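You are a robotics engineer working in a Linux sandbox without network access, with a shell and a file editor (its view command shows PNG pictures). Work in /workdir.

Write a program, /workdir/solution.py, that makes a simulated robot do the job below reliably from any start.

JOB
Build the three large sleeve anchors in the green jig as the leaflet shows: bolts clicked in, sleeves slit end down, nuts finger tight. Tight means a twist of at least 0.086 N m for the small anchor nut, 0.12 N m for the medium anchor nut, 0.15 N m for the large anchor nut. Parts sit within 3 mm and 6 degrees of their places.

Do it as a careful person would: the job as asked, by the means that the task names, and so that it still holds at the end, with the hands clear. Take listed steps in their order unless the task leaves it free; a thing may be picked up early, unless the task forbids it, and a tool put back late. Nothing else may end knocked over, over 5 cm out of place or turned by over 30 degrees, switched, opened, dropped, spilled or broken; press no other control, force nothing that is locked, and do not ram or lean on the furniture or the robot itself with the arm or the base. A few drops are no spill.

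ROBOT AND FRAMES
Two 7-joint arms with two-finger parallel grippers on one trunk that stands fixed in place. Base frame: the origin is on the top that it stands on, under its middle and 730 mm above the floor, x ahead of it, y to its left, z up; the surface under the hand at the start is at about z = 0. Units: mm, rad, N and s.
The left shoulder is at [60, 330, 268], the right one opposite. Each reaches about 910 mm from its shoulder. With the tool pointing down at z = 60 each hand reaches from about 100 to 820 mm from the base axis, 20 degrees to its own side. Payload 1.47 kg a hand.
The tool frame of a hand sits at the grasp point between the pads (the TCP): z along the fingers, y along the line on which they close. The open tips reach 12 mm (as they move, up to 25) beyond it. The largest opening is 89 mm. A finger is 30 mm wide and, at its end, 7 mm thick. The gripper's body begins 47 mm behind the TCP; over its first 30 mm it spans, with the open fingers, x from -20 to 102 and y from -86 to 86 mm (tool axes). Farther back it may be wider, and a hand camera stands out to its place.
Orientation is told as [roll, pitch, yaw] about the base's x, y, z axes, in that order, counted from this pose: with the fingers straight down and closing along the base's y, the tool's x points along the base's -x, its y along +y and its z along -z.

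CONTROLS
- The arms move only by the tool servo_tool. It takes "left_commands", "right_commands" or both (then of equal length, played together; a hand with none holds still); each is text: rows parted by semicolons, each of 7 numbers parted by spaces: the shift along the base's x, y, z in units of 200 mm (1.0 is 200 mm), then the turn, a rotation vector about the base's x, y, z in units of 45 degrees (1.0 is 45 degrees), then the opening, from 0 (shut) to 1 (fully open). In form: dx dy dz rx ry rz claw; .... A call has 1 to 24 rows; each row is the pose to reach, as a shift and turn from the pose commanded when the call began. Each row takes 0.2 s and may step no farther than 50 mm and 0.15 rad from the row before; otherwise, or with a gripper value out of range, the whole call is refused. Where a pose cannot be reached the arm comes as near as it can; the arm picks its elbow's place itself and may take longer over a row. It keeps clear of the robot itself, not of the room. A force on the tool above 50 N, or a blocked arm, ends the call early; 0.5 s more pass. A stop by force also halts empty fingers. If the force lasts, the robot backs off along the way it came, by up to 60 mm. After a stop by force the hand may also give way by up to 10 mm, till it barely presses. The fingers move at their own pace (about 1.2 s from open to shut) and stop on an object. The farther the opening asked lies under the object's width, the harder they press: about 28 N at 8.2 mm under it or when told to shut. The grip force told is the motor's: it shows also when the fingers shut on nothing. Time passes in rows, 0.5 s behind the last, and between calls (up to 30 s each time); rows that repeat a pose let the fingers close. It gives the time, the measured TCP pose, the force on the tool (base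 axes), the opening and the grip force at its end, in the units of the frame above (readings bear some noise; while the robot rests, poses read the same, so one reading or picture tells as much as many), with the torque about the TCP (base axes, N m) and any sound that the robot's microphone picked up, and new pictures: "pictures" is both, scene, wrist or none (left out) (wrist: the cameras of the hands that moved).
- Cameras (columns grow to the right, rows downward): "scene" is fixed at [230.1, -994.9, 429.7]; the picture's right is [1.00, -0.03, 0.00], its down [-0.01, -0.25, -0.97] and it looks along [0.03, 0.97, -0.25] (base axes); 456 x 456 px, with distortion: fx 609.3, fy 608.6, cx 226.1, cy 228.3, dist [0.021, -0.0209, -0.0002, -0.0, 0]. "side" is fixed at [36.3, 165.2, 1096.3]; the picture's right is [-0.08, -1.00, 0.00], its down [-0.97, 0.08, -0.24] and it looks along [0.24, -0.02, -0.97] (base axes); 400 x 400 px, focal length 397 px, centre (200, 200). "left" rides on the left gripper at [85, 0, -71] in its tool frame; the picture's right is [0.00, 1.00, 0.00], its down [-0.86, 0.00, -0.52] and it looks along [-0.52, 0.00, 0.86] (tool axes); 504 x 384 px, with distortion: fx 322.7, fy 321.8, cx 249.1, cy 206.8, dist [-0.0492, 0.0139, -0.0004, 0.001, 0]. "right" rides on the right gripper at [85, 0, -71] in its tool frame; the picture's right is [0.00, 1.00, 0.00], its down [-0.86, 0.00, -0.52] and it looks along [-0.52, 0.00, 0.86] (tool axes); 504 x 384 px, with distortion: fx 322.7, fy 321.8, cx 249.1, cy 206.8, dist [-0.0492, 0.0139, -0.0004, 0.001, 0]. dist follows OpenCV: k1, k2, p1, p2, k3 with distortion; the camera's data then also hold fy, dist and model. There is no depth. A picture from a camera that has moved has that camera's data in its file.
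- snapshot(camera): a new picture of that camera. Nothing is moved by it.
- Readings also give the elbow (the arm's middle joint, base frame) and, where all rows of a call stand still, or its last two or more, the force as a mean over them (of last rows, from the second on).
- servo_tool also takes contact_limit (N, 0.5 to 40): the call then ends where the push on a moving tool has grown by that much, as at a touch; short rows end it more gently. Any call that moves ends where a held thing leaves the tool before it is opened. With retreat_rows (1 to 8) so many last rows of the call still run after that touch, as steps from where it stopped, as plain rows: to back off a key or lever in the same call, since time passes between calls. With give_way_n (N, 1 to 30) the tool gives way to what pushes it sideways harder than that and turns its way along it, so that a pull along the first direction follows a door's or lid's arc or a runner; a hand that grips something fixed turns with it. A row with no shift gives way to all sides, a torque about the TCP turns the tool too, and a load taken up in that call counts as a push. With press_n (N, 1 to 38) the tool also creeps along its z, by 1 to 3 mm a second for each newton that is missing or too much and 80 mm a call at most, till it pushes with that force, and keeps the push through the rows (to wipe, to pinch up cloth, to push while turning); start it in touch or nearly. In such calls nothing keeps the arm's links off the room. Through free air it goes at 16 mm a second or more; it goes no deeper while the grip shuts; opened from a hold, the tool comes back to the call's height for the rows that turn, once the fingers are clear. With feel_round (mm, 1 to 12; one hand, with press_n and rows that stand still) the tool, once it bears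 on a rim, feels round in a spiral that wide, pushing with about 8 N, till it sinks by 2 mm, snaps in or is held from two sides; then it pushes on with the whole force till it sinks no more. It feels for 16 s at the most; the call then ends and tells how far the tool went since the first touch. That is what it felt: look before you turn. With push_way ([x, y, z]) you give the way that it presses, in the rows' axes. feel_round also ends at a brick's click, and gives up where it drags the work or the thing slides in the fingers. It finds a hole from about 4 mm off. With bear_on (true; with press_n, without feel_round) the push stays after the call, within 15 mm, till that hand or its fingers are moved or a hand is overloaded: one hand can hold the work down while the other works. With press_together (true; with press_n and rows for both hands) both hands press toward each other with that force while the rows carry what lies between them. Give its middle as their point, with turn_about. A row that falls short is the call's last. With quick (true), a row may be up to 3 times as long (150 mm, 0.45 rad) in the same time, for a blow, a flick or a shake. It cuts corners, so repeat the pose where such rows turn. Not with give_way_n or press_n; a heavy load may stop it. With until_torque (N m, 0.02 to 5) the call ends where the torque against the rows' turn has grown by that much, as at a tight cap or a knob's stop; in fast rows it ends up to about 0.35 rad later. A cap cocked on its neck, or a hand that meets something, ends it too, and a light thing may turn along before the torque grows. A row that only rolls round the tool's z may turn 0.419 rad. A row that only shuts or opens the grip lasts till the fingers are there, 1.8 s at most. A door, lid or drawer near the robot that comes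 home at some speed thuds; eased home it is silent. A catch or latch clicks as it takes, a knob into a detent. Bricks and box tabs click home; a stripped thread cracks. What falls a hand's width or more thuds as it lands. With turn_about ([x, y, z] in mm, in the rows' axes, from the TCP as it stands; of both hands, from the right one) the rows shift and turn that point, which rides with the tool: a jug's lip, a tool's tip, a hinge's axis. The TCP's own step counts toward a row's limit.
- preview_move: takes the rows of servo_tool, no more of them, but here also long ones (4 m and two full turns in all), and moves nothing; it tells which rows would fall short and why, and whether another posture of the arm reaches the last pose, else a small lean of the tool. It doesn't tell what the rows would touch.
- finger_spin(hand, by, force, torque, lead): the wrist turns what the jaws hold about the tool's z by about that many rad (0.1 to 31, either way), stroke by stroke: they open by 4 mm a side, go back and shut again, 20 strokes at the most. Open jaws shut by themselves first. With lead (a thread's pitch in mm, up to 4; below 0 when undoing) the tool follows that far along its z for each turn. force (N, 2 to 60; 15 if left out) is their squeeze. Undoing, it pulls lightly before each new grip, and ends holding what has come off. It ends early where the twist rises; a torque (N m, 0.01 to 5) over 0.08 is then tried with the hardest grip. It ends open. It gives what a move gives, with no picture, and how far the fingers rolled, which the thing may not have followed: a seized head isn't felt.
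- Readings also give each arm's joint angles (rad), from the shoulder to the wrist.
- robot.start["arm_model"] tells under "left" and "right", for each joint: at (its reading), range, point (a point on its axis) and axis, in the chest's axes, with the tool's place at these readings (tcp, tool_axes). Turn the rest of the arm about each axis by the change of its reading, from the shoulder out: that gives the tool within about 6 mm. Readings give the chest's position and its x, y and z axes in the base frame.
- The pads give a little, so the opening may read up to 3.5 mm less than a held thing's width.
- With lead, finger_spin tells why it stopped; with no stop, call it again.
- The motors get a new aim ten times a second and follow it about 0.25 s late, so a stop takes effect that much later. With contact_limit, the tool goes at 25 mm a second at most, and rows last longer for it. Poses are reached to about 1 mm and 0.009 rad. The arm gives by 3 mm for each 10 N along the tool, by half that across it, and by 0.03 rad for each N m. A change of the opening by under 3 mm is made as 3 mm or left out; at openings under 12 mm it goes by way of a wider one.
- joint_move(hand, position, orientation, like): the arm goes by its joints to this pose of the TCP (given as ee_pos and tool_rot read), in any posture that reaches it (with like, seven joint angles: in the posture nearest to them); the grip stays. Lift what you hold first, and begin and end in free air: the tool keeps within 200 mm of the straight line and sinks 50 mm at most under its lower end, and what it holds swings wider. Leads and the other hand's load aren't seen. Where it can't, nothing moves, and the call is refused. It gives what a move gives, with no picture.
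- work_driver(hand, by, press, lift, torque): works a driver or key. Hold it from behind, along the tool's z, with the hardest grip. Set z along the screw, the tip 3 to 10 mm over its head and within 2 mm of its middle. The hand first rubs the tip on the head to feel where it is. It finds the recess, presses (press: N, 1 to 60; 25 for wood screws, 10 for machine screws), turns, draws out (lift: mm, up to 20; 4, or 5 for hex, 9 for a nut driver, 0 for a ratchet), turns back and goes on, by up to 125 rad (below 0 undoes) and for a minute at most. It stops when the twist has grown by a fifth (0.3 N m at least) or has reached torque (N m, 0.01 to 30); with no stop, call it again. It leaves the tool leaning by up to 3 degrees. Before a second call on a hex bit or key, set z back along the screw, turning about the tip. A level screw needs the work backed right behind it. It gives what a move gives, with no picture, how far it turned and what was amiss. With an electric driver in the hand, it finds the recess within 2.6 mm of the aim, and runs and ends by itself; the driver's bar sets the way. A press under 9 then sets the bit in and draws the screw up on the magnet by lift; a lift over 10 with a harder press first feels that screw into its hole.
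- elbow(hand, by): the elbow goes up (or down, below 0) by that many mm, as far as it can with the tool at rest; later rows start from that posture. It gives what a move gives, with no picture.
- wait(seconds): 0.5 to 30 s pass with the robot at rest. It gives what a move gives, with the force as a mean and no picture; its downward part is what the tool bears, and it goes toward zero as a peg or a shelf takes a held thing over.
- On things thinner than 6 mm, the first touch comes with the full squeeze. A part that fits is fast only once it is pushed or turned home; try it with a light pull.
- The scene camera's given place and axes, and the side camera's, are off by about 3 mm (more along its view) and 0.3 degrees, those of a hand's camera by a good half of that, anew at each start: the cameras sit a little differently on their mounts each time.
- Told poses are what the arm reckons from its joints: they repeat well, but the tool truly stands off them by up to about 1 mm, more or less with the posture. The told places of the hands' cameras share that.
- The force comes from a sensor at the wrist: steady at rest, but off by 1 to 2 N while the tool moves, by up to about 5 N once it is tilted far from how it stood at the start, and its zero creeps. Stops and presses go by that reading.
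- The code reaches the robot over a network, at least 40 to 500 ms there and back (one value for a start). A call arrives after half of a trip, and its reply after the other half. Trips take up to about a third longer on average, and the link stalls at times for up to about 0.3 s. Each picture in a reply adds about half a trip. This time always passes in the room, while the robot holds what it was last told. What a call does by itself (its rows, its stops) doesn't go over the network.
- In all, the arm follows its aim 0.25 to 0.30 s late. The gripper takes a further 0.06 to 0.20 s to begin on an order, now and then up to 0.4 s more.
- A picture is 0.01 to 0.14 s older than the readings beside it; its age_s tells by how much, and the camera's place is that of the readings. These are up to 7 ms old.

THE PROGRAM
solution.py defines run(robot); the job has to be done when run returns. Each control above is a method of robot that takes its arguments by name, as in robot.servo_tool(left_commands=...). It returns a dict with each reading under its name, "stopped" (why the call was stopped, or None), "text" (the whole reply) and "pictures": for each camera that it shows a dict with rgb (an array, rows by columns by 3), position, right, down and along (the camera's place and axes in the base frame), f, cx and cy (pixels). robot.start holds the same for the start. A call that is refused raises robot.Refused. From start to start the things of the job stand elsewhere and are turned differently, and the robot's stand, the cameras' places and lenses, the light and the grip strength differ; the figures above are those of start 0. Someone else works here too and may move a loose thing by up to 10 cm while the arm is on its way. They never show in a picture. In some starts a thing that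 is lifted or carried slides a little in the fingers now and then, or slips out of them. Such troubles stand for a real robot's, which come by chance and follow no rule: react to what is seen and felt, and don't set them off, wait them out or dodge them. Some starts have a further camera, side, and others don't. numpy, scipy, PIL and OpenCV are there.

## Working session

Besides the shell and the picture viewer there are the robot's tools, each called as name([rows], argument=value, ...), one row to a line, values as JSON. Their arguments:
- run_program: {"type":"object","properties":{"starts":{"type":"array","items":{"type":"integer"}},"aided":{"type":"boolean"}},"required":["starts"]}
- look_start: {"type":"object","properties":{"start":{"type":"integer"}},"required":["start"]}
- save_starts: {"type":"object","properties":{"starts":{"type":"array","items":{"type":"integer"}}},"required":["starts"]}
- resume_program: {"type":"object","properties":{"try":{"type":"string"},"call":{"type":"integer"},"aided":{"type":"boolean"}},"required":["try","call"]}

Start 0 reads:
t: 0.0
left_ee_pos: [186.0, 710.1, 334.5]
left_tool_rot: [0.0, -0.002, 0.0]
left_contact_force: [0.0, 0.0, 0.0]
left_wrist_torque: [0.0, 0.0, 0.0]
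left_grip_width: 88.8
left_gripper_force: 0.1
left_joint angles: [-1.237, -0.267, -0.012, 2.012, -0.002, 1.395, 1.894]
left_elbow: [50.9, 305.2, 565.0]
right_ee_pos: [387.6, 57.7, 311.9]
right_tool_rot: [0.0, 0.0, 0.0]
right_contact_force: [0.0, 0.0, 0.0]
right_wrist_torque: [0.0, 0.0, 0.0]
right_grip_width: 88.8
right_gripper_force: 0.1
right_joint angles: [0.789, 0.096, 0.086, 1.686, -0.009, 1.36, -2.265]
right_elbow: [113.0, -269.9, 555.2]
chest position: [-0.0, 0.1, 267.9]
chest axes: [[1.0, 0.0, 0.0], [0.0, 1.0, 0.0], [0.0, 0.0, 1.0]]
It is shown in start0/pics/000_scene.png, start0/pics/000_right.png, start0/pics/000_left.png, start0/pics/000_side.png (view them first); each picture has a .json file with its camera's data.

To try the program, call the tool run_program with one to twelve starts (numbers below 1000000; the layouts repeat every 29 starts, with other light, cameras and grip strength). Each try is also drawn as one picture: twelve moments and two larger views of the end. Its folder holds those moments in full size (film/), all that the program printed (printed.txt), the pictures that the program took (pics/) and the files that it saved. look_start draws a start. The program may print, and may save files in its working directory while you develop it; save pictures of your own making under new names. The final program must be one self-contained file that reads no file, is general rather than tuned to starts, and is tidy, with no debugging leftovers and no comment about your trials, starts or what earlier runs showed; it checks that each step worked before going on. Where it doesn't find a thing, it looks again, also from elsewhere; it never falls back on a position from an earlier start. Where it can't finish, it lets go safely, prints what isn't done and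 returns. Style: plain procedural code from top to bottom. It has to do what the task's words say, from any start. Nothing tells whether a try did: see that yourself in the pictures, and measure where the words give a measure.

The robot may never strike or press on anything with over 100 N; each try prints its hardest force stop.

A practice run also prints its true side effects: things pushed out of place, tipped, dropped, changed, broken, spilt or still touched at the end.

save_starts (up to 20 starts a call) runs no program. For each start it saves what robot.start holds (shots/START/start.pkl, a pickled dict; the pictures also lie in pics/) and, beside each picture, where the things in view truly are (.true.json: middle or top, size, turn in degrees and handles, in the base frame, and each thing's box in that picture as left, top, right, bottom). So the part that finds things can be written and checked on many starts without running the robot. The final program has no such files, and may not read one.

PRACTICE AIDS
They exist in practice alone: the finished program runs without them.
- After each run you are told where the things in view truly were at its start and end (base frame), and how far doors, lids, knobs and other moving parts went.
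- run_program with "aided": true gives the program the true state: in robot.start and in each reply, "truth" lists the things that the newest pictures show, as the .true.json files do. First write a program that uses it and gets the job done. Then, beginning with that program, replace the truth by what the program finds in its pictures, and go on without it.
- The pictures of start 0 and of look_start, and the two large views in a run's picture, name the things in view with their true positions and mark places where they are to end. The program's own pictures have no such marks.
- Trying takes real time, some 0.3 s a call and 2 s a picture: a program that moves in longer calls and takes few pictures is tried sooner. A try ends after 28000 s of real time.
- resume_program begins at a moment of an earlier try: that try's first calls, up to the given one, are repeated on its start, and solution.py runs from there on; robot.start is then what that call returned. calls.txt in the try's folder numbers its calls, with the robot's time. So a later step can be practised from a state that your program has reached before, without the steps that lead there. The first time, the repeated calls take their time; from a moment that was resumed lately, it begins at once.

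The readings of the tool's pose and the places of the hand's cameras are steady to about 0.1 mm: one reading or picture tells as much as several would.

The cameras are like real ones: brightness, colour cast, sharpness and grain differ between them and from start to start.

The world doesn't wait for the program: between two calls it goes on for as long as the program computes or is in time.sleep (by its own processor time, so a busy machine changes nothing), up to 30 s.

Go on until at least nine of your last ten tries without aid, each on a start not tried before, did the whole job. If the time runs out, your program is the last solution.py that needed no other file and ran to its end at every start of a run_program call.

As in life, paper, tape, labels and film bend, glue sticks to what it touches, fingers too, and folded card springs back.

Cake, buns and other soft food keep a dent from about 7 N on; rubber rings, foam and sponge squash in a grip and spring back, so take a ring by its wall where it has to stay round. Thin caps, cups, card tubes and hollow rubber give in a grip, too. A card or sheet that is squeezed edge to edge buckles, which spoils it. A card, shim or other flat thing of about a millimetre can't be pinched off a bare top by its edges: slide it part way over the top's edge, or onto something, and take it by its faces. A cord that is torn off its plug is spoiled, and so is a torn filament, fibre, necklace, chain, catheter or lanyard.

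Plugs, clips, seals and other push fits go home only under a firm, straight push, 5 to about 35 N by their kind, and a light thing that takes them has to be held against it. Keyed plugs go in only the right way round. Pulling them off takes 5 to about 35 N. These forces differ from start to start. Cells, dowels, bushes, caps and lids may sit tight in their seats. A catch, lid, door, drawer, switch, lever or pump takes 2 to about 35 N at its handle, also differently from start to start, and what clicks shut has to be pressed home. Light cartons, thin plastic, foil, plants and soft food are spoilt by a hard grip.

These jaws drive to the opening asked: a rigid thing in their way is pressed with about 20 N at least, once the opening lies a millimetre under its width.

```bash
cd /workdir; ls -laR . | head -50; cat start0/pics/*.json | head -150
```

```text
.:
total 16
drwxr-xr-x  4 agent agent 4096 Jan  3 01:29 .
drwxr-xr-x 22 root  root  4096 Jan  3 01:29 ..
drwxr-xr-x  2 agent agent 4096 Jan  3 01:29 pics
drwxr-xr-x  3 agent agent 4096 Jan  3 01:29 start0

./pics:
total 8
drwxr-xr-x 2 agent agent 4096 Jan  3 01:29 .
drwxr-xr-x 4 agent agent 4096 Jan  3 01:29 ..

./start0:
total 12
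drwxr-xr-x 3 agent agent 4096 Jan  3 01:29 .
drwxr-xr-x 4 agent agent 4096 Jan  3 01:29 ..
drwxr-xr-x 2 agent agent 4096 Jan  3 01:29 pics

./start0/pics:
total 964
drwxr-xr-x 2 agent agent   4096 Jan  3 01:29 .
drwxr-xr-x 3 agent agent   4096 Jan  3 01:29 ..
-rw-r--r-- 1 agent agent    266 Jan  1  1970 000_left.json
-rw-r--r-- 1 agent agent 240822 Jan  1  1970 000_left.png
-rw-r--r-- 1 agent agent    268 Jan  1  1970 000_right.json
-rw-r--r-- 1 agent agent 254438 Jan  1  1970 000_right.png
-rw-r--r-- 1 agent agent    270 Jan  1  1970 000_scene.json
-rw-r--r-- 1 agent agent 239409 Jan  1  1970 000_scene.png
-rw-r--r-- 1 agent agent    196 Jan  1  1970 000_side.json
-rw-r--r-- 1 agent agent 217702 Jan  1  1970 000_side.png
{"position": [100.9, 709.8, 404.5], "right": [-0.002, 1.0, 0.0], "down": [0.8545, 0.0017, 0.5195], "along": [0.5195, 0.0011, -0.8545], "f": 322.7, "cx": 249.1, "cy": 206.8, "fy": 321.8, "dist": [-0.0492, 0.0139, -0.0004, 0.001, 0], "model": "radial", "age_s": 0.089}{"position": [302.2, 57.0, 381.9], "right": [-0.0007, 1.0, -0.0002], "down": [0.855, 0.0008, 0.5187], "along": [0.5187, 0.0002, -0.855], "f": 322.7, "cx": 249.1, "cy": 206.8, "fy": 321.8, "dist": [-0.0492, 0.0139, -0.0004, 0.001, 0], "model": "radial", "age_s": 0.078}{"position": [230.1, -994.9, 429.7], "right": [0.9994, -0.034, 0.0], "down": [-0.0086, -0.253, -0.9674], "along": [0.0329, 0.9669, -0.2531], "f": 609.3, "cx": 226.1, "cy": 228.3, "fy": 608.6, "dist": [0.021, -0.0209, -0.0002, -0.0, 0], "model": "radial", "age_s": 0.072}{"position": [36.3, 165.2, 1096.3], "right": [-0.0794, -0.9968, 0.0], "down": [-0.9681, 0.0771, -0.2385], "along": [0.2378, -0.0189, -0.9711], "f": 397.0, "cx": 200.0, "cy": 200.0, "age_s": 0.065}
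```

View /workdir/start0/pics/000_scene.png

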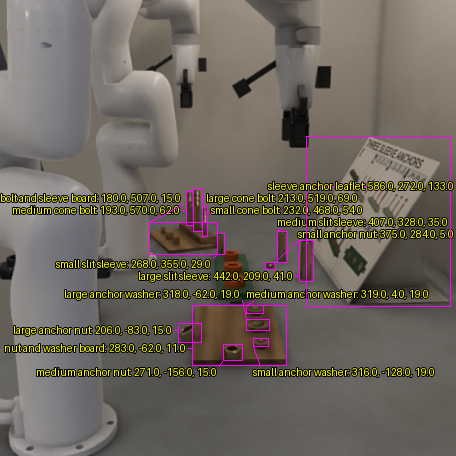

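View /workdir/start0/pics/000_right.png

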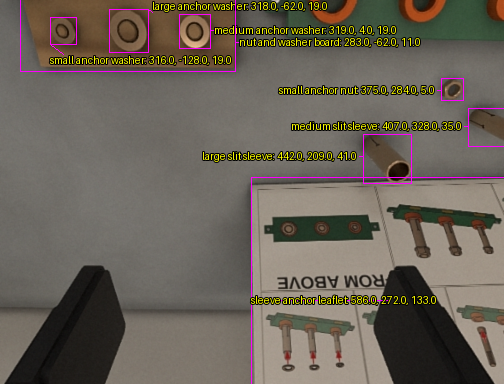

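View /workdir/start0/pics/000_left.png

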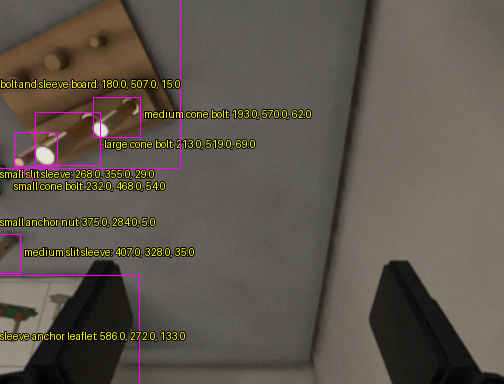

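View /workdir/start0/pics/000_side.png

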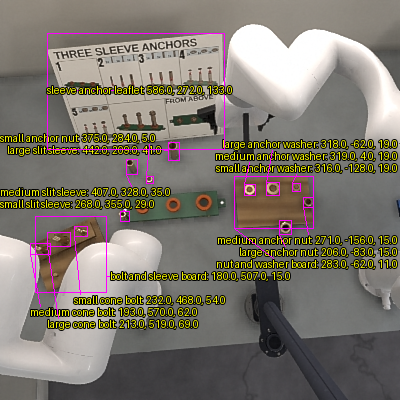

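save_starts(starts=[0,1,2,3,4,5,6,7,8,9,10,11,12,13,14,15,16,17,18,19])

```text
shots/0: start.pkl, pics/000_scene.true.json, pics/000_right.true.json, pics/000_left.true.json, pics/000_side.true.json
shots/1: start.pkl, pics/000_scene.true.json, pics/000_right.true.json, pics/000_left.true.json, pics/000_side.true.json
shots/2: start.pkl, pics/000_scene.true.json, pics/000_right.true.json, pics/000_left.true.json, pics/000_side.true.json
shots/3: start.pkl, pics/000_scene.true.json, pics/000_right.true.json, pics/000_left.true.json, pics/000_side.true.json
shots/4: start.pkl, pics/000_scene.true.json, pics/000_right.true.json, pics/000_left.true.json, pics/000_side.true.json
shots/5: start.pkl, pics/000_scene.true.json, pics/000_right.true.json, pics/000_left.true.json, pics/000_side.true.json
shots/6: start.pkl, pics/000_scene.true.json, pics/000_right.true.json, pics/000_left.true.json, pics/000_side.true.json
shots/7: start.pkl, pics/000_scene.true.json, pics/000_right.true.json, pics/000_left.true.json, pics/000_side.true.json
shots/8: start.pkl, pics/000_scene.true.json, pics/000_right.true.json, pics/000_left.true.json, pics/000_side.true.json
shots/9: start.pkl, pics/000_scene.true.json, pics/000_right.true.json, pics/000_left.true.json, pics/000_side.true.json
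shots/10: start.pkl, pics/000_scene.true.json, pics/000_right.true.json, pics/000_left.true.json, pics/000_side.true.json
shots/11: start.pkl, pics/000_scene.true.json, pics/000_right.true.json, pics/000_left.true.json, pics/000_side.true.json
shots/12: start.pkl, pics/000_scene.true.json, pics/000_right.true.json, pics/000_left.true.json, pics/000_side.true.json
shots/13: start.pkl, pics/000_scene.true.json, pics/000_right.true.json, pics/000_left.true.json, pics/000_side.true.json
shots/14: start.pkl, pics/000_scene.true.json, pics/000_right.true.json, pics/000_left.true.json, pics/000_side.true.json
shots/15: start.pkl, pics/000_scene.true.json, pics/000_right.true.json, pics/000_left.true.json, pics/000_side.true.json
shots/16: start.pkl, pics/000_scene.true.json, pics/000_right.true.json, pics/000_left.true.json, pics/000_side.true.json
shots/17: start.pkl, pics/000_scene.true.json, pics/000_right.true.json, pics/000_left.true.json, pics/000_side.true.json
shots/18: start.pkl, pics/000_scene.true.json, pics/000_right.true.json, pics/000_left.true.json, pics/000_side.true.json
shots/19: start.pkl, pics/000_scene.true.json, pics/000_right.true.json, pics/000_left.true.json, pics/000_side.true.json
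```

look_start(start=1)

```text
t: 0.0
left_ee_pos: [350.6, 429.6, 352.1]
left_tool_rot: [0.0, 0.0, 0.002]
left_contact_force: [0.0, 0.0, 0.0]
left_wrist_torque: [0.0, 0.0, 0.0]
left_grip_width: 88.9
left_gripper_force: 0.1
left_joint angles: [-0.661, -0.597, 0.23, 2.204, 0.129, 1.52, 2.669]
left_elbow: [-29.0, 245.0, 539.1]
right_ee_pos: [386.0, 64.2, 344.3]
right_tool_rot: [0.0, 0.0, 0.0]
right_contact_force: [0.0, 0.0, 0.0]
right_wrist_torque: [0.0, 0.0, 0.0]
right_grip_width: 88.9
right_gripper_force: 0.1
right_joint angles: [0.813, 0.117, 0.072, 1.567, -0.009, 1.457, -2.255]
right_elbow: [116.9, -265.0, 553.0]
chest position: [0.0, -0.1, 268.0]
chest axes: [[1.0, 0.0, 0.0], [0.0, 1.0, 0.0], [0.0, 0.0, 1.0]]
pictures: runs/002_start1/pics/000_scene.png, runs/002_start1/pics/000_right.png, runs/002_start1/pics/000_left.png, runs/002_start1/pics/000_side.png
```

```bash
cd /workdir; nproc; free -g; python3 -c "
import cv2, numpy, scipy, sys; print(cv2.__version__, numpy.__version__, scipy.__version__, sys.version)"; pip list 2>/dev/null; which gcc g++ cc; ls shots/0 shots/0/pics; cat shots/0/pics/000_side.true.json; python3 -c "
import pickle
d=pickle.load(open('shots/0/start.pkl','rb'))
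for k,v in d.items():
    if k=='pictures':
        for c,p in v.items(): print(c,{a:(b if a!='rgb' else b.shape) for a,b in p.items()})
    else: print(k,repr(v))
"
```

```text
2
               total        used        free      shared  buff/cache   available
Mem:               3           0           3           0           0           3
Swap:              0           0           0
4.12.0 2.3.5 1.16.1 3.13.15 (main, Aug  5 2026, 12:25:43) [GCC 15.3.0]
shots/0:
pics
start.pkl

shots/0/pics:
000_left.json
000_left.png
000_left.true.json
000_right.json
000_right.png
000_right.true.json
000_scene.json
000_scene.png
000_scene.true.json
000_side.json
000_side.png
000_side.true.json
{"time_s": 0.0, "things": [{"name": "small slit sleeve", "centre": [268.0, 355.0, 29.0], "size": [16.0, 16.0, 58.0], "yaw": -162.0, "tilt": 0, "foot_top_z": [0.0, 58.0], "box": [120, 211, 129, 221]}, {"name": "small anchor washer", "centre": [316.0, -128.0, 19.0], "size": [24.0, 24.0, 3.0], "yaw": -91.0, "tilt": 0, "foot_top_z": [17.0, 20.0], "box": [292, 183, 300, 191]}, {"name": "medium slit sleeve", "centre": [407.0, 328.0, 35.0], "size": [20.0, 20.0, 70.0], "yaw": 20.0, "tilt": 0, "foot_top_z": [0.0, 70.0], "box": [126, 159, 137, 174]}, {"name": "medium anchor washer", "centre": [319.0, 4.0, 19.0], "size": [30.0, 30.0, 3.0], "yaw": -91.0, "tilt": 0, "foot_top_z": [17.0, 20.0], "box": [244, 184, 255, 195]}, {"name": "large slit sleeve", "centre": [442.0, 209.0, 41.0], "size": [25.0, 25.0, 82.0], "yaw": 33.0, "tilt": 0, "foot_top_z": [0.0, 82.0], "box": [168, 142, 179, 160]}, {"name": "large anchor washer", "centre": [318.0, -62.0, 19.0], "size": [37.0, 37.0, 3.0], "yaw": -91.0, "tilt": 0, "foot_top_z": [17.0, 20.0], "box": [266, 182, 279, 195]}, {"name": "small cone bolt", "centre": [232.0, 468.0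, 54.0], "size": [17.0, 17.0, 90.0], "yaw": -69.0, "tilt": 0, "foot_top_z": [9.0, 99.0], "box": [74, 226, 87, 236]}, {"name": "small anchor nut", "centre": [375.0, 284.0, 5.0], "size": [19.0, 22.0, 10.0], "yaw": -15.0, "tilt": 0, "foot_top_z": [0.0, 10.0], "box": [146, 176, 153, 183]}, {"name": "medium cone bolt", "centre": [193.0, 570.0, 62.0], "size": [21.0, 21.0, 105.0], "yaw": -69.0, "tilt": 0, "foot_top_z": [9.0, 114.0], "box": [30, 243, 50, 254]}, {"name": "medium anchor nut", "centre": [271.0, -156.0, 15.0], "size": [24.0, 28.0, 13.0], "yaw": 85.0, "tilt": 0, "foot_top_z": [9.0, 22.0], "box": [303, 197, 313, 207]}, {"name": "large cone bolt", "centre": [213.0, 519.0, 69.0], "size": [26.0, 26.0, 120.0], "yaw": -69.0, "tilt": 0, "foot_top_z": [9.0, 129.0], "box": [47, 232, 70, 246]}, {"name": "large anchor nut", "centre": [206.0, -83.0, 15.0], "size": [30.0, 35.0, 16.0], "yaw": 90.0, "tilt": 27, "foot_top_z": [0.0, 30.0], "box": [279, 220, 291, 234]}, {"name": "nut and washer board", "centre": [283.0, -62.0, 11.0], "size": [210.0, 140.0, 22.0], "yaw": -91.0, "tilt": 0, "foot_top_z": [0.0, 22.0], "box": [234, 176, 313, 228]}, {"name": "sleeve anchor leaflet", "centre": [586.0, 272.0, 133.0], "size": [420.0, 193.0, 265.0], "yaw": -88.0, "tilt": 0, "foot_top_z": [0.0, 265.0], "box": [47, 33, 224, 149]}, {"name": "bolt and sleeve board", "centre": [180.0, 507.0, 15.0], "size": [190.0, 140.0, 29.0], "yaw": -69.0, "tilt": 0, "foot_top_z": [0.0, 29.0], "box": [35, 216, 106, 292]}]}stopped None
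text 't: 0.0\nleft_ee_pos: [186.0, 710.1, 334.5]\nleft_tool_rot: [0.0, -0.002, 0.0]\nleft_contact_force: [0.0, 0.0, 0.0]\nleft_wrist_torque: [0.0, 0.0, 0.0]\nleft_grip_width: 88.8\nleft_gripper_force: 0.1\nleft_joint angles: [-1.237, -0.267, -0.012, 2.012, -0.002, 1.395, 1.894]\nleft_elbow: [50.9, 305.2, 565.0]\nright_ee_pos: [387.6, 57.7, 311.9]\nright_tool_rot: [0.0, 0.0, 0.0]\nright_contact_force: [0.0, 0.0, 0.0]\nright_wrist_torque: [0.0, 0.0, 0.0]\nright_grip_width: 88.8\nright_gripper_force: 0.1\nright_joint angles: [0.789, 0.096, 0.086, 1.686, -0.009, 1.36, -2.265]\nright_elbow: [113.0, -269.9, 555.2]\nchest position: [-0.0, 0.1, 267.9]\nchest axes: [[1.0, 0.0, 0.0], [0.0, 1.0, 0.0], [0.0, 0.0, 1.0]]'
t 0.0
left_ee_pos [186.0, 710.1, 334.5]
left_tool_rot [0.0, -0.002, 0.0]
left_contact_force [0.0, 0.0, 0.0]
left_wrist_torque [0.0, 0.0, 0.0]
left_grip_width 88.8
left_gripper_force 0.1
left_joint angles [-1.237, -0.267, -0.012, 2.012, -0.002, 1.395, 1.894]
left_elbow [50.9, 305.2, 565.0]
right_ee_pos [387.6, 57.7, 311.9]
right_tool_rot [0.0, 0.0, 0.0]
right_contact_force [0.0, 0.0, 0.0]
right_wrist_torque [0.0, 0.0, 0.0]
right_grip_width 88.8
right_gripper_force 0.1
right_joint angles [0.789, 0.096, 0.086, 1.686, -0.009, 1.36, -2.265]
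right_elbow [113.0, -269.9, 555.2]
chest position [-0.0, 0.1, 267.9]
chest axes [[1.0, 0.0, 0.0], [0.0, 1.0, 0.0], [0.0, 0.0, 1.0]]
scene {'position': array([ 230.1, -994.9,  429.7]), 'right': array([ 0.9994, -0.034 ,  0.    ]), 'down': array([-0.0086, -0.253 , -0.9674]), 'along': array([ 0.0329,  0.9669, -0.2531]), 'f': 609.3, 'cx': 226.1, 'cy': 228.3, 'fy': 608.6, 'dist': array([ 0.021 , -0.0209, -0.0002, -0.    ,  0.    ]), 'model': 'radial', 'age_s': 0.072, 'rgb': (456, 456, 3)}
right {'position': array([302.2,  57. , 381.9]), 'right': array([-7.e-04,  1.e+00, -2.e-04]), 'down': array([8.550e-01, 8.000e-04, 5.187e-01]), 'along': array([ 5.187e-01,  2.000e-04, -8.550e-01]), 'f': 322.7, 'cx': 249.1, 'cy': 206.8, 'fy': 321.8, 'dist': array([-0.0492,  0.0139, -0.0004,  0.001 ,  0.    ]), 'model': 'radial', 'age_s': 0.078, 'rgb': (384, 504, 3)}
left {'position': array([100.9, 709.8, 404.5]), 'right': array([-0.002,  1.   ,  0.   ]), 'down': array([0.8545, 0.0017, 0.5195]), 'along': array([ 0.5195,  0.0011, -0.8545]), 'f': 322.7, 'cx': 249.1, 'cy': 206.8, 'fy': 321.8, 'dist': array([-0.0492,  0.0139, -0.0004,  0.001 ,  0.    ]), 'model': 'radial', 'age_s': 0.089, 'rgb': (384, 504, 3)}
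side {'position': array([  36.3,  165.2, 1096.3]), 'right': array([-0.0794, -0.9968,  0.    ]), 'down': array([-0.9681,  0.0771, -0.2385]), 'along': array([ 0.2378, -0.0189, -0.9711]), 'f': 397.0, 'cx': 200.0, 'cy': 200.0, 'age_s': 0.065, 'rgb': (400, 400, 3)}
arm_model {'left': {'at': [-1.23779, -0.26616, -0.01134, 2.01236, -0.00157, 1.39469, 1.89386], 'range': [[-3.05433, 3.05433], [-2.02458, 2.05949], [-3.05433, 3.05433], [-0.05236, 3.15905], [-3.05433, 3.05433], [-1.65806, 3.10669], [-3.05433, 3.05433]], 'point': [[60.0, 330.0, 0.0], [60.0, 330.0, 0.0], [34.8, 257.1, 282.7], [50.8, 305.2, 296.5], [161.7, 638.0, 313.1], [161.7, 638.0, 313.1], [186.0, 710.1, 216.2]], 'axis': [[0.0, 0.0, -1.0], [-0.9451, 0.3268, 0.0], [0.086, 0.2486, -0.9648], [-0.9486, 0.3164, -0.003], [-0.3121, -0.9339, 0.1744], [-0.9485, 0.3167, -0.0015], [-0.0017, -0.0004, 1.0]], 'slides': [False, False, False, False, False, False, False], 'tcp': [186.2, 710.1, 66.4], 'tool_axes': [[-1.0, -0.0008, -0.0017], [-0.0008, 1.0, 0.0004], [0.0017, 0.0004, -1.0]]}, 'right': {'at': [0.78924, 0.09634, 0.08482, 1.68564, -0.00873, 1.35979, -2.26544], 'range': [[-3.05433, 3.05433], [-2.02458, 2.05949], [-3.05433, 3.05433], [-0.05236, 3.15905], [-3.05433, 3.05433], [-1.65806, 3.10669], [-3.05433, 3.05433]], 'point': [[60.0, -330.0, 0.0], [60.0, -330.0, 0.0], [79.9, -310.0, 291.7], [113.4, -269.9, 286.6], [338.8, -0.7, 290.7], [338.8, -0.7, 290.7], [387.6, 57.7, 193.8]], 'axis': [[0.0, 0.0, 1.0], [-0.7098, 0.7044, 0.0], [0.0678, 0.0683, 0.9954], [-0.7667, 0.642, 0.0082], [0.6265, 0.7508, -0.2093], [-0.7679, 0.6406, -0.0004], [0.0004, 0.0, -1.0]], 'slides': [False, False, False, False, False, False, False], 'tcp': [387.6, 57.7, 44.0], 'tool_axes': [[-1.0, 0.0006, -0.0004], [0.0006, 1.0, 0.0], [0.0004, 0.0, -1.0]]}}which: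 no gcc in (/usr/local/sbin:/usr/local/bin:/usr/sbin:/usr/bin:/sbin:/bin)
which: no g++ in (/usr/local/sbin:/usr/local/bin:/usr/sbin:/usr/bin:/sbin:/bin)
which: no cc in (/usr/local/sbin:/usr/local/bin:/usr/sbin:/usr/bin:/sbin:/bin)
```

save_starts(starts=[20,21,22,23,24,25,26,27,28])

```text
shots/20: start.pkl, pics/000_scene.true.json, pics/000_right.true.json, pics/000_left.true.json, pics/000_side.true.json
shots/21: start.pkl, pics/000_scene.true.json, pics/000_right.true.json, pics/000_left.true.json, pics/000_side.true.json
shots/22: start.pkl, pics/000_scene.true.json, pics/000_right.true.json, pics/000_left.true.json, pics/000_side.true.json
shots/23: start.pkl, pics/000_scene.true.json, pics/000_right.true.json, pics/000_left.true.json, pics/000_side.true.json
shots/24: start.pkl, pics/000_scene.true.json, pics/000_right.true.json, pics/000_left.true.json, pics/000_side.true.json
shots/25: start.pkl, pics/000_scene.true.json, pics/000_right.true.json, pics/000_left.true.json, pics/000_side.true.json
shots/26: start.pkl, pics/000_scene.true.json, pics/000_right.true.json, pics/000_left.true.json, pics/000_side.true.json
shots/27: start.pkl, pics/000_scene.true.json, pics/000_right.true.json, pics/000_left.true.json, pics/000_side.true.json
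shots/28: start.pkl, pics/000_scene.true.json, pics/000_right.true.json, pics/000_left.true.json, pics/000_side.true.json
```

```bash
cd /workdir; cat > tools.py <<'EOF'
import json,glob,pickle,numpy as np,cv2
def truth(s):
    T={}
    for f in glob.glob(f'/workdir/shots/{s}/pics/*.true.json'):
        for t in json.load(open(f))['things']:
            T[t['name']]=t
    return T
def start(s):
    return pickle.load(open(f'/workdir/shots/{s}/start.pkl','rb'))
EOF
python3 -c "
from tools import *
for s in range(29):
    T=truth(s); d=start(s)
    print('START',s,list(d['pictures']),d['left_ee_pos'],d['right_ee_pos'],d['chest position'],np.round(d['pictures']['scene']['position']))
    for k in sorted(T,key=lambda n:(n.split()[-1],n)):
        t=T[k]; print('   %-24s'%k,t['centre'],t['yaw'],'tilt',t['tilt'],t['foot_top_z'], t['size'] if s<2 else '', {a:b for a,b in t.items() if a not in ('name','centre','yaw','tilt','foot_top_z','size','box')} or '')
" > truth_all.txt; head -250 truth_all.txt
```

```text
START 0 ['scene', 'right', 'left', 'side'] [186.0, 710.1, 334.5] [387.6, 57.7, 311.9] [-0.0, 0.1, 267.9] [ 230. -995.  430.]
   bolt and sleeve board    [180.0, 507.0, 15.0] -69.0 tilt 0 [0.0, 29.0] [190.0, 140.0, 29.0] 
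   nut and washer board     [283.0, -62.0, 11.0] -91.0 tilt 0 [0.0, 22.0] [210.0, 140.0, 22.0] 
   large cone bolt          [213.0, 519.0, 69.0] -69.0 tilt 0 [9.0, 129.0] [26.0, 26.0, 120.0] 
   medium cone bolt         [193.0, 570.0, 62.0] -69.0 tilt 0 [9.0, 114.0] [21.0, 21.0, 105.0] 
   small cone bolt          [232.0, 468.0, 54.0] -69.0 tilt 0 [9.0, 99.0] [17.0, 17.0, 90.0] 
   sleeve anchor leaflet    [586.0, 272.0, 133.0] -88.0 tilt 0 [0.0, 265.0] [420.0, 193.0, 265.0] 
   large anchor nut         [206.0, -83.0, 15.0] 90.0 tilt 27 [0.0, 30.0] [30.0, 35.0, 16.0] 
   medium anchor nut        [271.0, -156.0, 15.0] 85.0 tilt 0 [9.0, 22.0] [24.0, 28.0, 13.0] 
   small anchor nut         [375.0, 284.0, 5.0] -15.0 tilt 0 [0.0, 10.0] [19.0, 22.0, 10.0] 
   large slit sleeve        [442.0, 209.0, 41.0] 33.0 tilt 0 [0.0, 82.0] [25.0, 25.0, 82.0] 
   medium slit sleeve       [407.0, 328.0, 35.0] 20.0 tilt 0 [0.0, 70.0] [20.0, 20.0, 70.0] 
   small slit sleeve        [268.0, 355.0, 29.0] -162.0 tilt 0 [0.0, 58.0] [16.0, 16.0, 58.0] 
   large anchor washer      [318.0, -62.0, 19.0] -91.0 tilt 0 [17.0, 20.0] [37.0, 37.0, 3.0] 
   medium anchor washer     [319.0, 4.0, 19.0] -91.0 tilt 0 [17.0, 20.0] [30.0, 30.0, 3.0] 
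   small anchor washer      [316.0, -128.0, 19.0] -91.0 tilt 0 [17.0, 20.0] [24.0, 24.0, 3.0] 
START 1 ['scene', 'right', 'left', 'side'] [350.6, 429.6, 352.1] [386.0, 64.2, 344.3] [0.0, -0.1, 268.0] [ 621. -778.  402.]
   bolt and sleeve board    [208.0, 631.0, 15.0] -117.0 tilt 0 [0.0, 29.0] [190.0, 140.0, 29.0] 
   nut and washer board     [179.0, 51.0, 11.0] -99.0 tilt 0 [0.0, 22.0] [210.0, 140.0, 22.0] 
   large cone bolt          [240.0, 615.0, 69.0] -117.0 tilt 0 [9.0, 129.0] [26.0, 26.0, 120.0] 
   medium cone bolt         [265.0, 664.0, 62.0] -117.0 tilt 0 [9.0, 114.0] [21.0, 21.0, 105.0] 
   small cone bolt          [214.0, 566.0, 54.0] -117.0 tilt 0 [9.0, 99.0] [17.0, 17.0, 90.0] 
   sleeve anchor leaflet    [580.0, 394.0, 133.0] -89.0 tilt 0 [0.0, 265.0] [420.0, 193.0, 265.0] 
   large anchor nut         [406.0, 168.0, 8.0] -129.0 tilt 0 [0.0, 16.0] [30.0, 35.0, 16.0] 
   medium anchor nut        [198.0, 263.0, 6.0] 61.0 tilt 0 [0.0, 13.0] [24.0, 28.0, 13.0] 
   small anchor nut         [390.0, 297.0, 5.0] -120.0 tilt 0 [0.0, 10.0] [19.0, 22.0, 10.0] 
   large slit sleeve        [362.0, 447.0, 41.0] 149.0 tilt 0 [0.0, 82.0] [25.0, 25.0, 82.0] 
   medium slit sleeve       [188.0, 393.0, 35.0] 90.0 tilt 0 [0.0, 70.0] [20.0, 20.0, 70.0] 
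   small slit sleeve        [366.0, 354.0, 29.0] -35.0 tilt 0 [0.0, 58.0] [16.0, 16.0, 58.0] 
   large anchor washer      [214.0, 46.0, 19.0] -99.0 tilt 0 [17.0, 20.0] [37.0, 37.0, 3.0] 
   medium anchor washer     [224.0, 111.0, 19.0] -99.0 tilt 0 [17.0, 20.0] [30.0, 30.0, 3.0] 
   small anchor washer      [203.0, -20.0, 19.0] -99.0 tilt 0 [17.0, 20.0] [24.0, 24.0, 3.0] 
START 2 ['scene', 'right', 'left', 'side'] [388.2, 52.2, 321.9] [385.0, -256.7, 315.9] [0.1, 0.1, 268.3] [  522. -1217.   672.]
   bolt and sleeve board    [311.0, 190.0, 15.0] -93.0 tilt 0 [0.0, 29.0]  
   nut and washer board     [233.0, -375.0, 11.0] -94.0 tilt 0 [0.0, 22.0]  
   large cone bolt          [346.0, 188.0, 69.0] -93.0 tilt 0 [9.0, 129.0]  
   medium cone bolt         [349.0, 243.0, 62.0] -93.0 tilt 0 [9.0, 114.0]  
   small cone bolt          [344.0, 133.0, 54.0] -93.0 tilt 0 [9.0, 99.0]  
   sleeve anchor leaflet    [518.0, 51.0, 133.0] -87.0 tilt 0 [0.0, 265.0]  
   large anchor nut         [174.0, -79.0, 8.0] 6.0 tilt 0 [0.0, 16.0]  
   medium anchor nut        [228.0, -259.0, 11.0] -90.0 tilt 26 [0.0, 23.0]  
   small anchor nut         [150.0, -535.0, 5.0] 98.0 tilt 0 [0.0, 10.0]  
   large slit sleeve        [190.0, 16.0, 41.0] -128.0 tilt 0 [0.0, 82.0]  
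   medium slit sleeve       [188.0, 282.0, 35.0] -31.0 tilt 0 [0.0, 70.0]  
   small slit sleeve        [97.0, 189.0, 29.0] 144.0 tilt 0 [0.0, 58.0]  
   large anchor washer      [268.0, -378.0, 19.0] -94.0 tilt 0 [17.0, 20.0]  
   medium anchor washer     [273.0, -312.0, 19.0] -94.0 tilt 0 [17.0, 20.0]  
   small anchor washer      [263.0, -444.0, 19.0] -94.0 tilt 0 [17.0, 20.0]  
START 3 ['scene', 'right', 'left', 'side'] [410.2, 213.9, 297.4] [432.4, -164.7, 251.3] [-0.1, 0.1, 268.0] [-92.   1. 793.]
   bolt and sleeve board    [318.0, 242.0, 15.0] -93.0 tilt 0 [0.0, 29.0]  
   nut and washer board     [291.0, -359.0, 11.0] -60.0 tilt 0 [0.0, 22.0]  
   large cone bolt          [353.0, 240.0, 69.0] -93.0 tilt 0 [9.0, 129.0]  
   medium cone bolt         [356.0, 294.0, 62.0] -93.0 tilt 0 [9.0, 114.0]  
   small cone bolt          [350.0, 185.0, 54.0] -93.0 tilt 0 [9.0, 99.0]  
   sleeve anchor leaflet    [578.0, -81.0, 133.0] -87.0 tilt 0 [0.0, 265.0]  
   large anchor nut         [393.0, -127.0, 8.0] -167.0 tilt 0 [0.0, 16.0]  
   medium anchor nut        [208.0, -82.0, 6.0] 22.0 tilt 0 [0.0, 13.0]  
   small anchor nut         [215.0, -31.0, 5.0] 14.0 tilt 0 [0.0, 10.0]  
   large slit sleeve        [390.0, 433.0, 41.0] -74.0 tilt 0 [0.0, 82.0]  
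   medium slit sleeve       [190.0, 234.0, 35.0] -21.0 tilt 0 [0.0, 70.0]  
   small slit sleeve        [341.0, 368.0, 29.0] 144.0 tilt 0 [0.0, 58.0]  
   large anchor washer      [321.0, -341.0, 19.0] -60.0 tilt 0 [17.0, 20.0]  
   medium anchor washer     [288.0, -284.0, 19.0] -60.0 tilt 0 [17.0, 20.0]  
   small anchor washer      [355.0, -398.0, 19.0] -60.0 tilt 0 [17.0, 20.0]  
START 4 ['scene', 'right', 'left', 'side'] [68.6, 730.5, 354.6] [461.2, 35.7, 342.9] [0.0, 0.0, 267.9] [-1023.  -682.   648.]
   bolt and sleeve board    [184.0, 620.0, 15.0] -88.0 tilt 0 [0.0, 29.0]  
   nut and washer board     [177.0, 22.0, 11.0] -110.0 tilt 0 [0.0, 22.0]  
   large cone bolt          [219.0, 621.0, 69.0] -88.0 tilt 0 [9.0, 129.0]  
   medium cone bolt         [217.0, 676.0, 62.0] -88.0 tilt 0 [9.0, 114.0]  
   small cone bolt          [221.0, 566.0, 54.0] -88.0 tilt 0 [9.0, 99.0]  
   sleeve anchor leaflet    [550.0, 324.0, 133.0] -95.0 tilt 0 [0.0, 265.0]  
   large anchor nut         [198.0, 196.0, 8.0] 28.0 tilt 0 [0.0, 16.0]  
   medium anchor nut        [177.0, 96.0, 15.0] 142.0 tilt 0 [9.0, 22.0]  
   small anchor nut         [350.0, 55.0, 5.0] -76.0 tilt 0 [0.0, 10.0]  
   large slit sleeve        [449.0, 597.0, 41.0] -159.0 tilt 0 [0.0, 82.0]  
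   medium slit sleeve       [183.0, 285.0, 35.0] -21.0 tilt 0 [0.0, 70.0]  
   small slit sleeve        [208.0, 332.0, 29.0] 133.0 tilt 0 [0.0, 58.0]  
   large anchor washer      [210.0, 10.0, 19.0] -110.0 tilt 0 [17.0, 20.0]  
   medium anchor washer     [233.0, 72.0, 19.0] -110.0 tilt 0 [17.0, 20.0]  
   small anchor washer      [187.0, -52.0, 19.0] -110.0 tilt 0 [17.0, 20.0]  
START 5 ['scene', 'right', 'left', 'side'] [344.0, 505.2, 354.8] [462.6, 4.2, 347.6] [-0.0, 0.1, 268.0] [ 522. -676.  349.]
   bolt and sleeve board    [335.0, 538.0, 15.0] -75.0 tilt 0 [0.0, 29.0]  
   nut and washer board     [225.0, -100.0, 11.0] -117.0 tilt 0 [0.0, 22.0]  
   large cone bolt          [368.0, 547.0, 69.0] -75.0 tilt 0 [9.0, 129.0]  
   medium cone bolt         [354.0, 600.0, 62.0] -75.0 tilt 0 [9.0, 114.0]  
   small cone bolt          [382.0, 494.0, 54.0] -75.0 tilt 0 [9.0, 99.0]  
   sleeve anchor leaflet    [587.0, 219.0, 133.0] -101.0 tilt 0 [0.0, 265.0]  
   large anchor nut         [397.0, -12.0, 8.0] -39.0 tilt 0 [0.0, 16.0]  
   medium anchor nut        [221.0, 132.0, 6.0] 106.0 tilt 0 [0.0, 13.0]  
   small anchor nut         [415.0, 71.0, 5.0] -55.0 tilt 0 [0.0, 10.0]  
   large slit sleeve        [273.0, 534.0, 50.0] 72.0 tilt 0 [9.0, 91.0]  
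   medium slit sleeve       [181.0, 280.0, 35.0] -47.0 tilt 0 [0.0, 70.0]  
   small slit sleeve        [187.0, 602.0, 29.0] -48.0 tilt 0 [0.0, 58.0]  
   large anchor washer      [257.0, -116.0, 19.0] -117.0 tilt 0 [17.0, 20.0]  
   medium anchor washer     [286.0, -57.0, 19.0] -117.0 tilt 0 [17.0, 20.0]  
   small anchor washer      [227.0, -175.0, 19.0] -117.0 tilt 0 [17.0, 20.0]  
START 6 ['scene', 'right', 'left', 'side'] [366.9, 378.5, 336.7] [389.5, 40.0, 353.3] [-0.1, 0.0, 268.0] [-422. -429.  411.]
   bolt and sleeve board    [338.0, 549.0, 15.0] -108.0 tilt 0 [0.0, 29.0]  
   nut and washer board     [194.0, -75.0, 11.0] -108.0 tilt 0 [0.0, 22.0]  
   large cone bolt          [371.0, 538.0, 69.0] -108.0 tilt 0 [9.0, 129.0]  
   medium cone bolt         [388.0, 591.0, 62.0] -108.0 tilt 0 [9.0, 114.0]  
   small cone bolt          [354.0, 486.0, 54.0] -108.0 tilt 0 [9.0, 99.0]  
   sleeve anchor leaflet    [566.0, 191.0, 133.0] -95.0 tilt 0 [0.0, 265.0]  
   large anchor nut         [413.0, -157.0, 8.0] 37.0 tilt 0 [0.0, 16.0]  
   medium anchor nut        [197.0, 88.0, 6.0] -121.0 tilt 0 [0.0, 13.0]  
   small anchor nut         [340.0, 62.0, 5.0] -134.0 tilt 0 [0.0, 10.0]  
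   large slit sleeve        [368.0, 304.0, 41.0] -26.0 tilt 0 [0.0, 82.0]  
   medium slit sleeve       [439.0, 497.0, 10.0] -112.0 tilt 90 [-4.0, 24.0]  
   small slit sleeve        [199.0, 382.0, 29.0] 74.0 tilt 0 [0.0, 58.0]  
   large anchor washer      [227.0, -86.0, 19.0] -108.0 tilt 0 [17.0, 20.0]  
   medium anchor washer     [248.0, -23.0, 19.0] -108.0 tilt 0 [17.0, 20.0]  
   small anchor washer      [206.0, -148.0, 19.0] -108.0 tilt 0 [17.0, 20.0]  
START 7 ['scene', 'right', 'left', 'side'] [479.4, 430.9, 326.2] [462.4, 20.3, 257.8] [-0.0, 0.2, 267.9] [ 510. -717.  318.]
   bolt and sleeve board    [310.0, 400.0, 15.0] -90.0 tilt 0 [0.0, 29.0]  
   nut and washer board     [310.0, -160.0, 11.0] -90.0 tilt 0 [0.0, 22.0]  
   large cone bolt          [345.0, 400.0, 69.0] -90.0 tilt 0 [9.0, 129.0]  
   medium cone bolt         [345.0, 455.0, 62.0] -90.0 tilt 0 [9.0, 114.0]  
   small cone bolt          [345.0, 345.0, 54.0] -90.0 tilt 0 [9.0, 99.0]  
   sleeve anchor leaflet    [550.0, 186.0, 133.0] -95.0 tilt 0 [0.0, 265.0]  
   large anchor nut         [125.0, -212.0, 8.0] -80.0 tilt 0 [0.0, 16.0]  
   medium anchor nut        [189.0, -76.0, 6.0] -166.0 tilt 0 [0.0, 13.0]  
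   small anchor nut         [516.0, -61.0, 5.0] -102.0 tilt 0 [0.0, 10.0]  
   large slit sleeve        [190.0, 166.0, 41.0] 73.0 tilt 0 [0.0, 82.0]  
   medium slit sleeve       [449.0, 453.0, 35.0] -8.0 tilt 0 [0.0, 70.0]  
   small slit sleeve        [114.0, 177.0, 29.0] 155.0 tilt 0 [0.0, 58.0]  
   large anchor washer      [345.0, -160.0, 19.0] -90.0 tilt 0 [17.0, 20.0]  
   medium anchor washer     [345.0, -94.0, 19.0] -90.0 tilt 0 [17.0, 20.0]  
   small anchor washer      [345.0, -226.0, 19.0] -90.0 tilt 0 [17.0, 20.0]  
START 8 ['scene', 'right', 'left', 'side'] [68.2, 730.3, 318.2] [389.9, 39.9, 298.0] [-0.0, 0.1, 268.1] [  409. -1047.   464.]
   bolt and sleeve board    [210.0, 526.0, 15.0] -69.0 tilt 0 [0.0, 29.0]  
   nut and washer board     [222.0, -88.0, 11.0] -54.0 tilt 0 [0.0, 22.0]  
   large cone bolt          [242.0, 539.0, 69.0] -69.0 tilt 0 [9.0, 129.0]  
   medium cone bolt         [222.0, 590.0, 62.0] -69.0 tilt 0 [9.0, 114.0]  
   small cone bolt          [262.0, 488.0, 54.0] -69.0 tilt 0 [9.0, 99.0]  
   sleeve anchor leaflet    [555.0, 114.0, 133.0] -88.0 tilt 0 [0.0, 265.0]  
   large anchor nut         [394.0, -199.0, 8.0] 27.0 tilt 0 [0.0, 16.0]  
   medium anchor nut        [175.0, 15.0, 12.0] 121.0 tilt 35 [0.0, 25.0]  
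   small anchor nut         [369.0, 112.0, 5.0] 5.0 tilt 0 [0.0, 10.0]  
   large slit sleeve        [213.0, 332.0, 41.0] 27.0 tilt 0 [0.0, 82.0]  
   medium slit sleeve       [240.0, 370.0, 10.0] -112.0 tilt 90 [-3.0, 22.0]  
   small slit sleeve        [473.0, 428.0, 29.0] -78.0 tilt 0 [0.0, 58.0]  
   large anchor washer      [250.0, -67.0, 19.0] -54.0 tilt 0 [17.0, 20.0]  
   medium anchor washer     [211.0, -14.0, 19.0] -54.0 tilt 0 [17.0, 20.0]  
   small anchor washer      [289.0, -121.0, 19.0] -54.0 tilt 0 [17.0, 20.0]  
START 9 ['scene', 'right', 'left', 'side'] [453.1, 92.4, 269.0] [384.1, -258.0, 342.8] [-0.2, -0.1, 268.0] [ 344. -914.  367.]
   bolt and sleeve board    [310.0, 200.0, 15.0] -90.0 tilt 0 [0.0, 29.0]  
   nut and washer board     [242.0, -373.0, 11.0] -93.0 tilt 0 [0.0, 22.0]  
   large cone bolt          [345.0, 200.0, 69.0] -90.0 tilt 0 [9.0, 129.0]  
   medium cone bolt         [345.0, 255.0, 62.0] -90.0 tilt 0 [9.0, 114.0]  
   small cone bolt          [345.0, 145.0, 54.0] -90.0 tilt 0 [9.0, 99.0]  
   sleeve anchor leaflet    [570.0, 14.0, 133.0] -88.0 tilt 0 [0.0, 265.0]  
   large anchor nut         [124.0, -78.0, 8.0] -91.0 tilt 0 [0.0, 16.0]  
   medium anchor nut        [365.0, -212.0, 6.0] 10.0 tilt 0 [0.0, 13.0]  
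   small anchor nut         [414.0, -110.0, 5.0] -6.0 tilt 0 [0.0, 10.0]  
   large slit sleeve        [452.0, 270.0, 41.0] -41.0 tilt 0 [0.0, 82.0]  
   medium slit sleeve       [290.0, 332.0, 35.0] -117.0 tilt 0 [0.0, 70.0]  
   small slit sleeve        [203.0, 268.0, 29.0] -144.0 tilt 0 [0.0, 58.0]  
   large anchor washer      [277.0, -375.0, 19.0] -93.0 tilt 0 [17.0, 20.0]  
   medium anchor washer     [280.0, -309.0, 19.0] -93.0 tilt 0 [17.0, 20.0]  
   small anchor washer      [274.0, -441.0, 19.0] -93.0 tilt 0 [17.0, 20.0]  
START 10 ['scene', 'right', 'left', 'side'] [461.6, 257.8, 246.3] [383.3, -80.1, 322.5] [-0.2, 0.2, 267.9] [  286. -1180.   603.]
   bolt and sleeve board    [243.0, 317.0, 15.0] -88.0 tilt 0 [0.0, 29.0]  
   nut and washer board     [359.0, -291.0, 11.0] -94.0 tilt 0 [0.0, 22.0]  
   large cone bolt          [278.0, 319.0, 69.0] -88.0 tilt 0 [9.0, 129.0]  
   medium cone bolt         [276.0, 374.0, 62.0] -88.0 tilt 0 [9.0, 114.0]  
   small cone bolt          [281.0, 264.0, 54.0] -88.0 tilt 0 [9.0, 99.0]  
   sleeve anchor leaflet    [587.0, 91.0, 133.0] -84.0 tilt 0 [0.0, 265.0]  
   large anchor nut         [397.0, -102.0, 8.0] 82.0 tilt 0 [0.0, 16.0]  
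   medium anchor nut        [112.0, -146.0, 6.0] 174.0 tilt 0 [0.0, 13.0]  
   small anchor nut         [168.0, 53.0, 5.0] -95.0 tilt 0 [0.0, 10.0]  
   large slit sleeve        [153.0, 5.0, 41.0] -63.0 tilt 0 [0.0, 82.0]  
   medium slit sleeve       [388.0, 463.0, 35.0] 165.0 tilt 0 [0.0, 70.0]  
   small slit sleeve        [453.0, 410.0, 29.0] -3.0 tilt 0 [0.0, 58.0]  
   large anchor washer      [394.0, -293.0, 19.0] -94.0 tilt 0 [17.0, 20.0]  
   medium anchor washer     [399.0, -227.0, 19.0] -94.0 tilt 0 [17.0, 20.0]  
   small anchor washer      [389.0, -359.0, 19.0] -94.0 tilt 0 [17.0, 20.0]  
START 11 ['scene', 'right', 'left', 'side'] [434.1, 240.1, 268.6] [436.9, -153.6, 277.0] [-0.1, 0.1, 267.7] [-93.   1. 792.]
   bolt and sleeve board    [310.0, 300.0, 15.0] -90.0 tilt 0 [0.0, 29.0]  
   nut and washer board     [223.0, -287.0, 11.0] -75.0 tilt 0 [0.0, 22.0]  
   large cone bolt          [345.0, 300.0, 69.0] -90.0 tilt 0 [9.0, 129.0]  
   medium cone bolt         [345.0, 355.0, 62.0] -90.0 tilt 0 [9.0, 114.0]  
   small cone bolt          [345.0, 245.0, 54.0] -90.0 tilt 0 [9.0, 99.0]  
   sleeve anchor leaflet    [576.0, 75.0, 133.0] -98.0 tilt 0 [0.0, 265.0]  
   large anchor nut         [152.0, -107.0, 8.0] 130.0 tilt 0 [0.0, 16.0]  
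   medium anchor nut        [389.0, -123.0, 6.0] -138.0 tilt 0 [0.0, 13.0]  
   small anchor nut         [362.0, 100.0, 5.0] -68.0 tilt 0 [0.0, 10.0]  
   large slit sleeve        [163.0, 350.0, 41.0] 149.0 tilt 0 [0.0, 82.0]  
   medium slit sleeve       [407.0, 41.0, 35.0] 11.0 tilt 0 [0.0, 70.0]  
   small slit sleeve        [418.0, 241.0, 29.0] -180.0 tilt 0 [0.0, 58.0]  
   large anchor washer      [257.0, -278.0, 19.0] -75.0 tilt 0 [17.0, 20.0]  
   medium anchor washer     [240.0, -214.0, 19.0] -75.0 tilt 0 [17.0, 20.0]  
   small anchor washer      [274.0, -341.0, 19.0] -75.0 tilt 0 [17.0, 20.0]  
START 12 ['scene', 'right', 'left', 'side'] [390.5, 248.2, 285.2] [367.2, -136.7, 337.2] [0.1, -0.1, 268.1] [  82. -804.  315.]
   bolt and sleeve board    [358.0, 337.0, 15.0] -89.0 tilt 0 [0.0, 29.0]  
   nut and washer board     [250.0, -285.0, 11.0] -54.0 tilt 0 [0.0, 22.0]  
   large cone bolt          [393.0, 337.0, 69.0] -89.0 tilt 0 [9.0, 129.0]  
   medium cone bolt         [392.0, 392.0, 62.0] -89.0 tilt 0 [9.0, 114.0]  
   small cone bolt          [394.0, 282.0, 54.0] -89.0 tilt 0 [9.0, 99.0]  
   sleeve anchor leaflet    [556.0, -38.0, 133.0] -77.0 tilt 0 [0.0, 265.0]  
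   large anchor nut         [150.0, -220.0, 15.0] 176.0 tilt 29 [-3.0, 33.0]  
   medium anchor nut        [382.0, -63.0, 6.0] -8.0 tilt 0 [0.0, 13.0]  
   small anchor nut         [211.0, 36.0, 5.0] 142.0 tilt 0 [0.0, 10.0]  
   large slit sleeve        [183.0, -78.0, 41.0] -161.0 tilt 0 [0.0, 82.0]  
   medium slit sleeve       [147.0, 419.0, 35.0] 136.0 tilt 0 [0.0, 70.0]  
   small slit sleeve        [315.0, 196.0, 29.0] 112.0 tilt 0 [0.0, 58.0]  
   large anchor washer      [278.0, -265.0, 19.0] -54.0 tilt 0 [17.0, 20.0]  
   medium anchor washer     [240.0, -211.0, 19.0] -54.0 tilt 0 [17.0, 20.0]  
   small anchor washer      [317.0, -318.0, 19.0] -54.0 tilt 0 [17.0, 20.0]  
START 13 ['scene', 'right', 'left', 'side'] [387.7, 55.6, 318.9] [337.5, -317.0, 348.7] [0.1, 0.2, 268.0] [  355. -1304.   491.]
   bolt and sleeve board    [192.0, 142.0, 15.0] -105.0 tilt 0 [0.0, 29.0]  
   nut and washer board     [359.0, -401.0, 11.0] -78.0 tilt 0 [0.0, 22.0]  
   large cone bolt          [225.0, 133.0, 69.0] -105.0 tilt 0 [9.0, 129.0]  
   medium cone bolt         [240.0, 186.0, 62.0] -105.0 tilt 0 [9.0, 114.0]  
   small cone bolt          [211.0, 80.0, 54.0] -105.0 tilt 0 [9.0, 99.0]  
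   sleeve anchor leaflet    [574.0, -78.0, 133.0] -89.0 tilt 0 [0.0, 265.0]  
   large anchor nut         [169.0, -382.0, 8.0] -169.0 tilt 0 [0.0, 16.0]  
   medium anchor nut        [428.0, -328.0, 11.0] -118.0 tilt 24 [-2.0, 24.0]  
   small anchor nut         [412.0, -119.0, 5.0] 74.0 tilt 0 [0.0, 10.0]  
   large slit sleeve        [329.0, 195.0, 12.0] 77.0 tilt 90 [-6.0, 30.0]  
   medium slit sleeve       [287.0, 338.0, 35.0] -12.0 tilt 0 [0.0, 70.0]  
   small slit sleeve        [427.0, 174.0, 29.0] 65.0 tilt 0 [0.0, 58.0]  
   large anchor washer      [394.0, -394.0, 19.0] -78.0 tilt 0 [17.0, 20.0]  
   medium anchor washer     [380.0, -329.0, 19.0] -78.0 tilt 0 [17.0, 20.0]  
   small anchor washer      [407.0, -459.0, 19.0] -78.0 tilt 0 [17.0, 20.0]  
START 14 ['scene', 'right', 'left', 'side'] [388.0, 55.2, 280.6] [243.6, -686.0, 288.2] [-0.1, -0.0, 267.9] [  259. -1483.   373.]
   bolt and sleeve board    [271.0, 224.0, 15.0] -72.0 tilt 0 [0.0, 29.0]  
   large cone bolt          [305.0, 235.0, 69.0] -72.0 tilt 0 [9.0, 129.0]  
   medium cone bolt         [288.0, 287.0, 62.0] -72.0 tilt 0 [9.0, 114.0]  
   small cone bolt          [321.0, 182.0, 54.0] -72.0 tilt 0 [9.0, 99.0]  
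   sleeve anchor leaflet    [558.0, -166.0, 133.0] -87.0 tilt 0 [0.0, 265.0]  
   large anchor nut         [164.0, -68.0, 8.0] 52.0 tilt 0 [0.0, 16.0]  
   medium anchor nut        [184.0, -201.0, 6.0] -19.0 tilt 0 [0.0, 13.0]  
   small anchor nut         [491.0, -413.0, 5.0] 45.0 tilt 0 [0.0, 10.0]  
   blue stripper plate      [232.0, -764.0, 5.0] -90.0 tilt 0 [0.0, 10.0]  
   red top plate            [316.0, -848.0, 6.0] -90.0 tilt 0 [0.0, 12.0]  
   large slit sleeve        [178.0, 36.0, 41.0] 102.0 tilt 0 [0.0, 82.0]  
   medium slit sleeve       [399.0, -127.0, 35.0] 140.0 tilt 0 [0.0, 70.0]  
   small slit sleeve        [357.0, -121.0, 29.0] 62.0 tilt 0 [0.0, 58.0]  
   large anchor washer      [289.0, -368.0, 19.0] -103.0 tilt 0 [17.0, 20.0]  
   medium anchor washer     [304.0, -303.0, 19.0] -103.0 tilt 0 [17.0, 20.0]  
   small anchor washer      [275.0, -432.0, 19.0] -103.0 tilt 0 [17.0, 20.0]  
START 15 ['scene', 'right', 'left', 'side'] [67.9, 730.5, 311.7] [386.0, 63.8, 325.3] [-0.0, -0.0, 267.9] [ 566. -551.  415.]
   bolt and sleeve board    [186.0, 588.0, 15.0] -73.0 tilt 0 [0.0, 29.0]  
   nut and washer board     [294.0, 51.0, 11.0] -96.0 tilt 0 [0.0, 22.0]  
   large cone bolt          [220.0, 598.0, 69.0] -73.0 tilt 0 [9.0, 129.0]  
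   medium cone bolt         [204.0, 651.0, 62.0] -73.0 tilt 0 [9.0, 114.0]  
   small cone bolt          [236.0, 546.0, 54.0] -73.0 tilt 0 [9.0, 99.0]  
   sleeve anchor leaflet    [570.0, 338.0, 133.0] -93.0 tilt 0 [0.0, 265.0]  
   large anchor nut         [454.0, -80.0, 8.0] -169.0 tilt 0 [0.0, 16.0]  
   medium anchor nut        [496.0, 92.0, 6.0] 94.0 tilt 0 [0.0, 13.0]  
```

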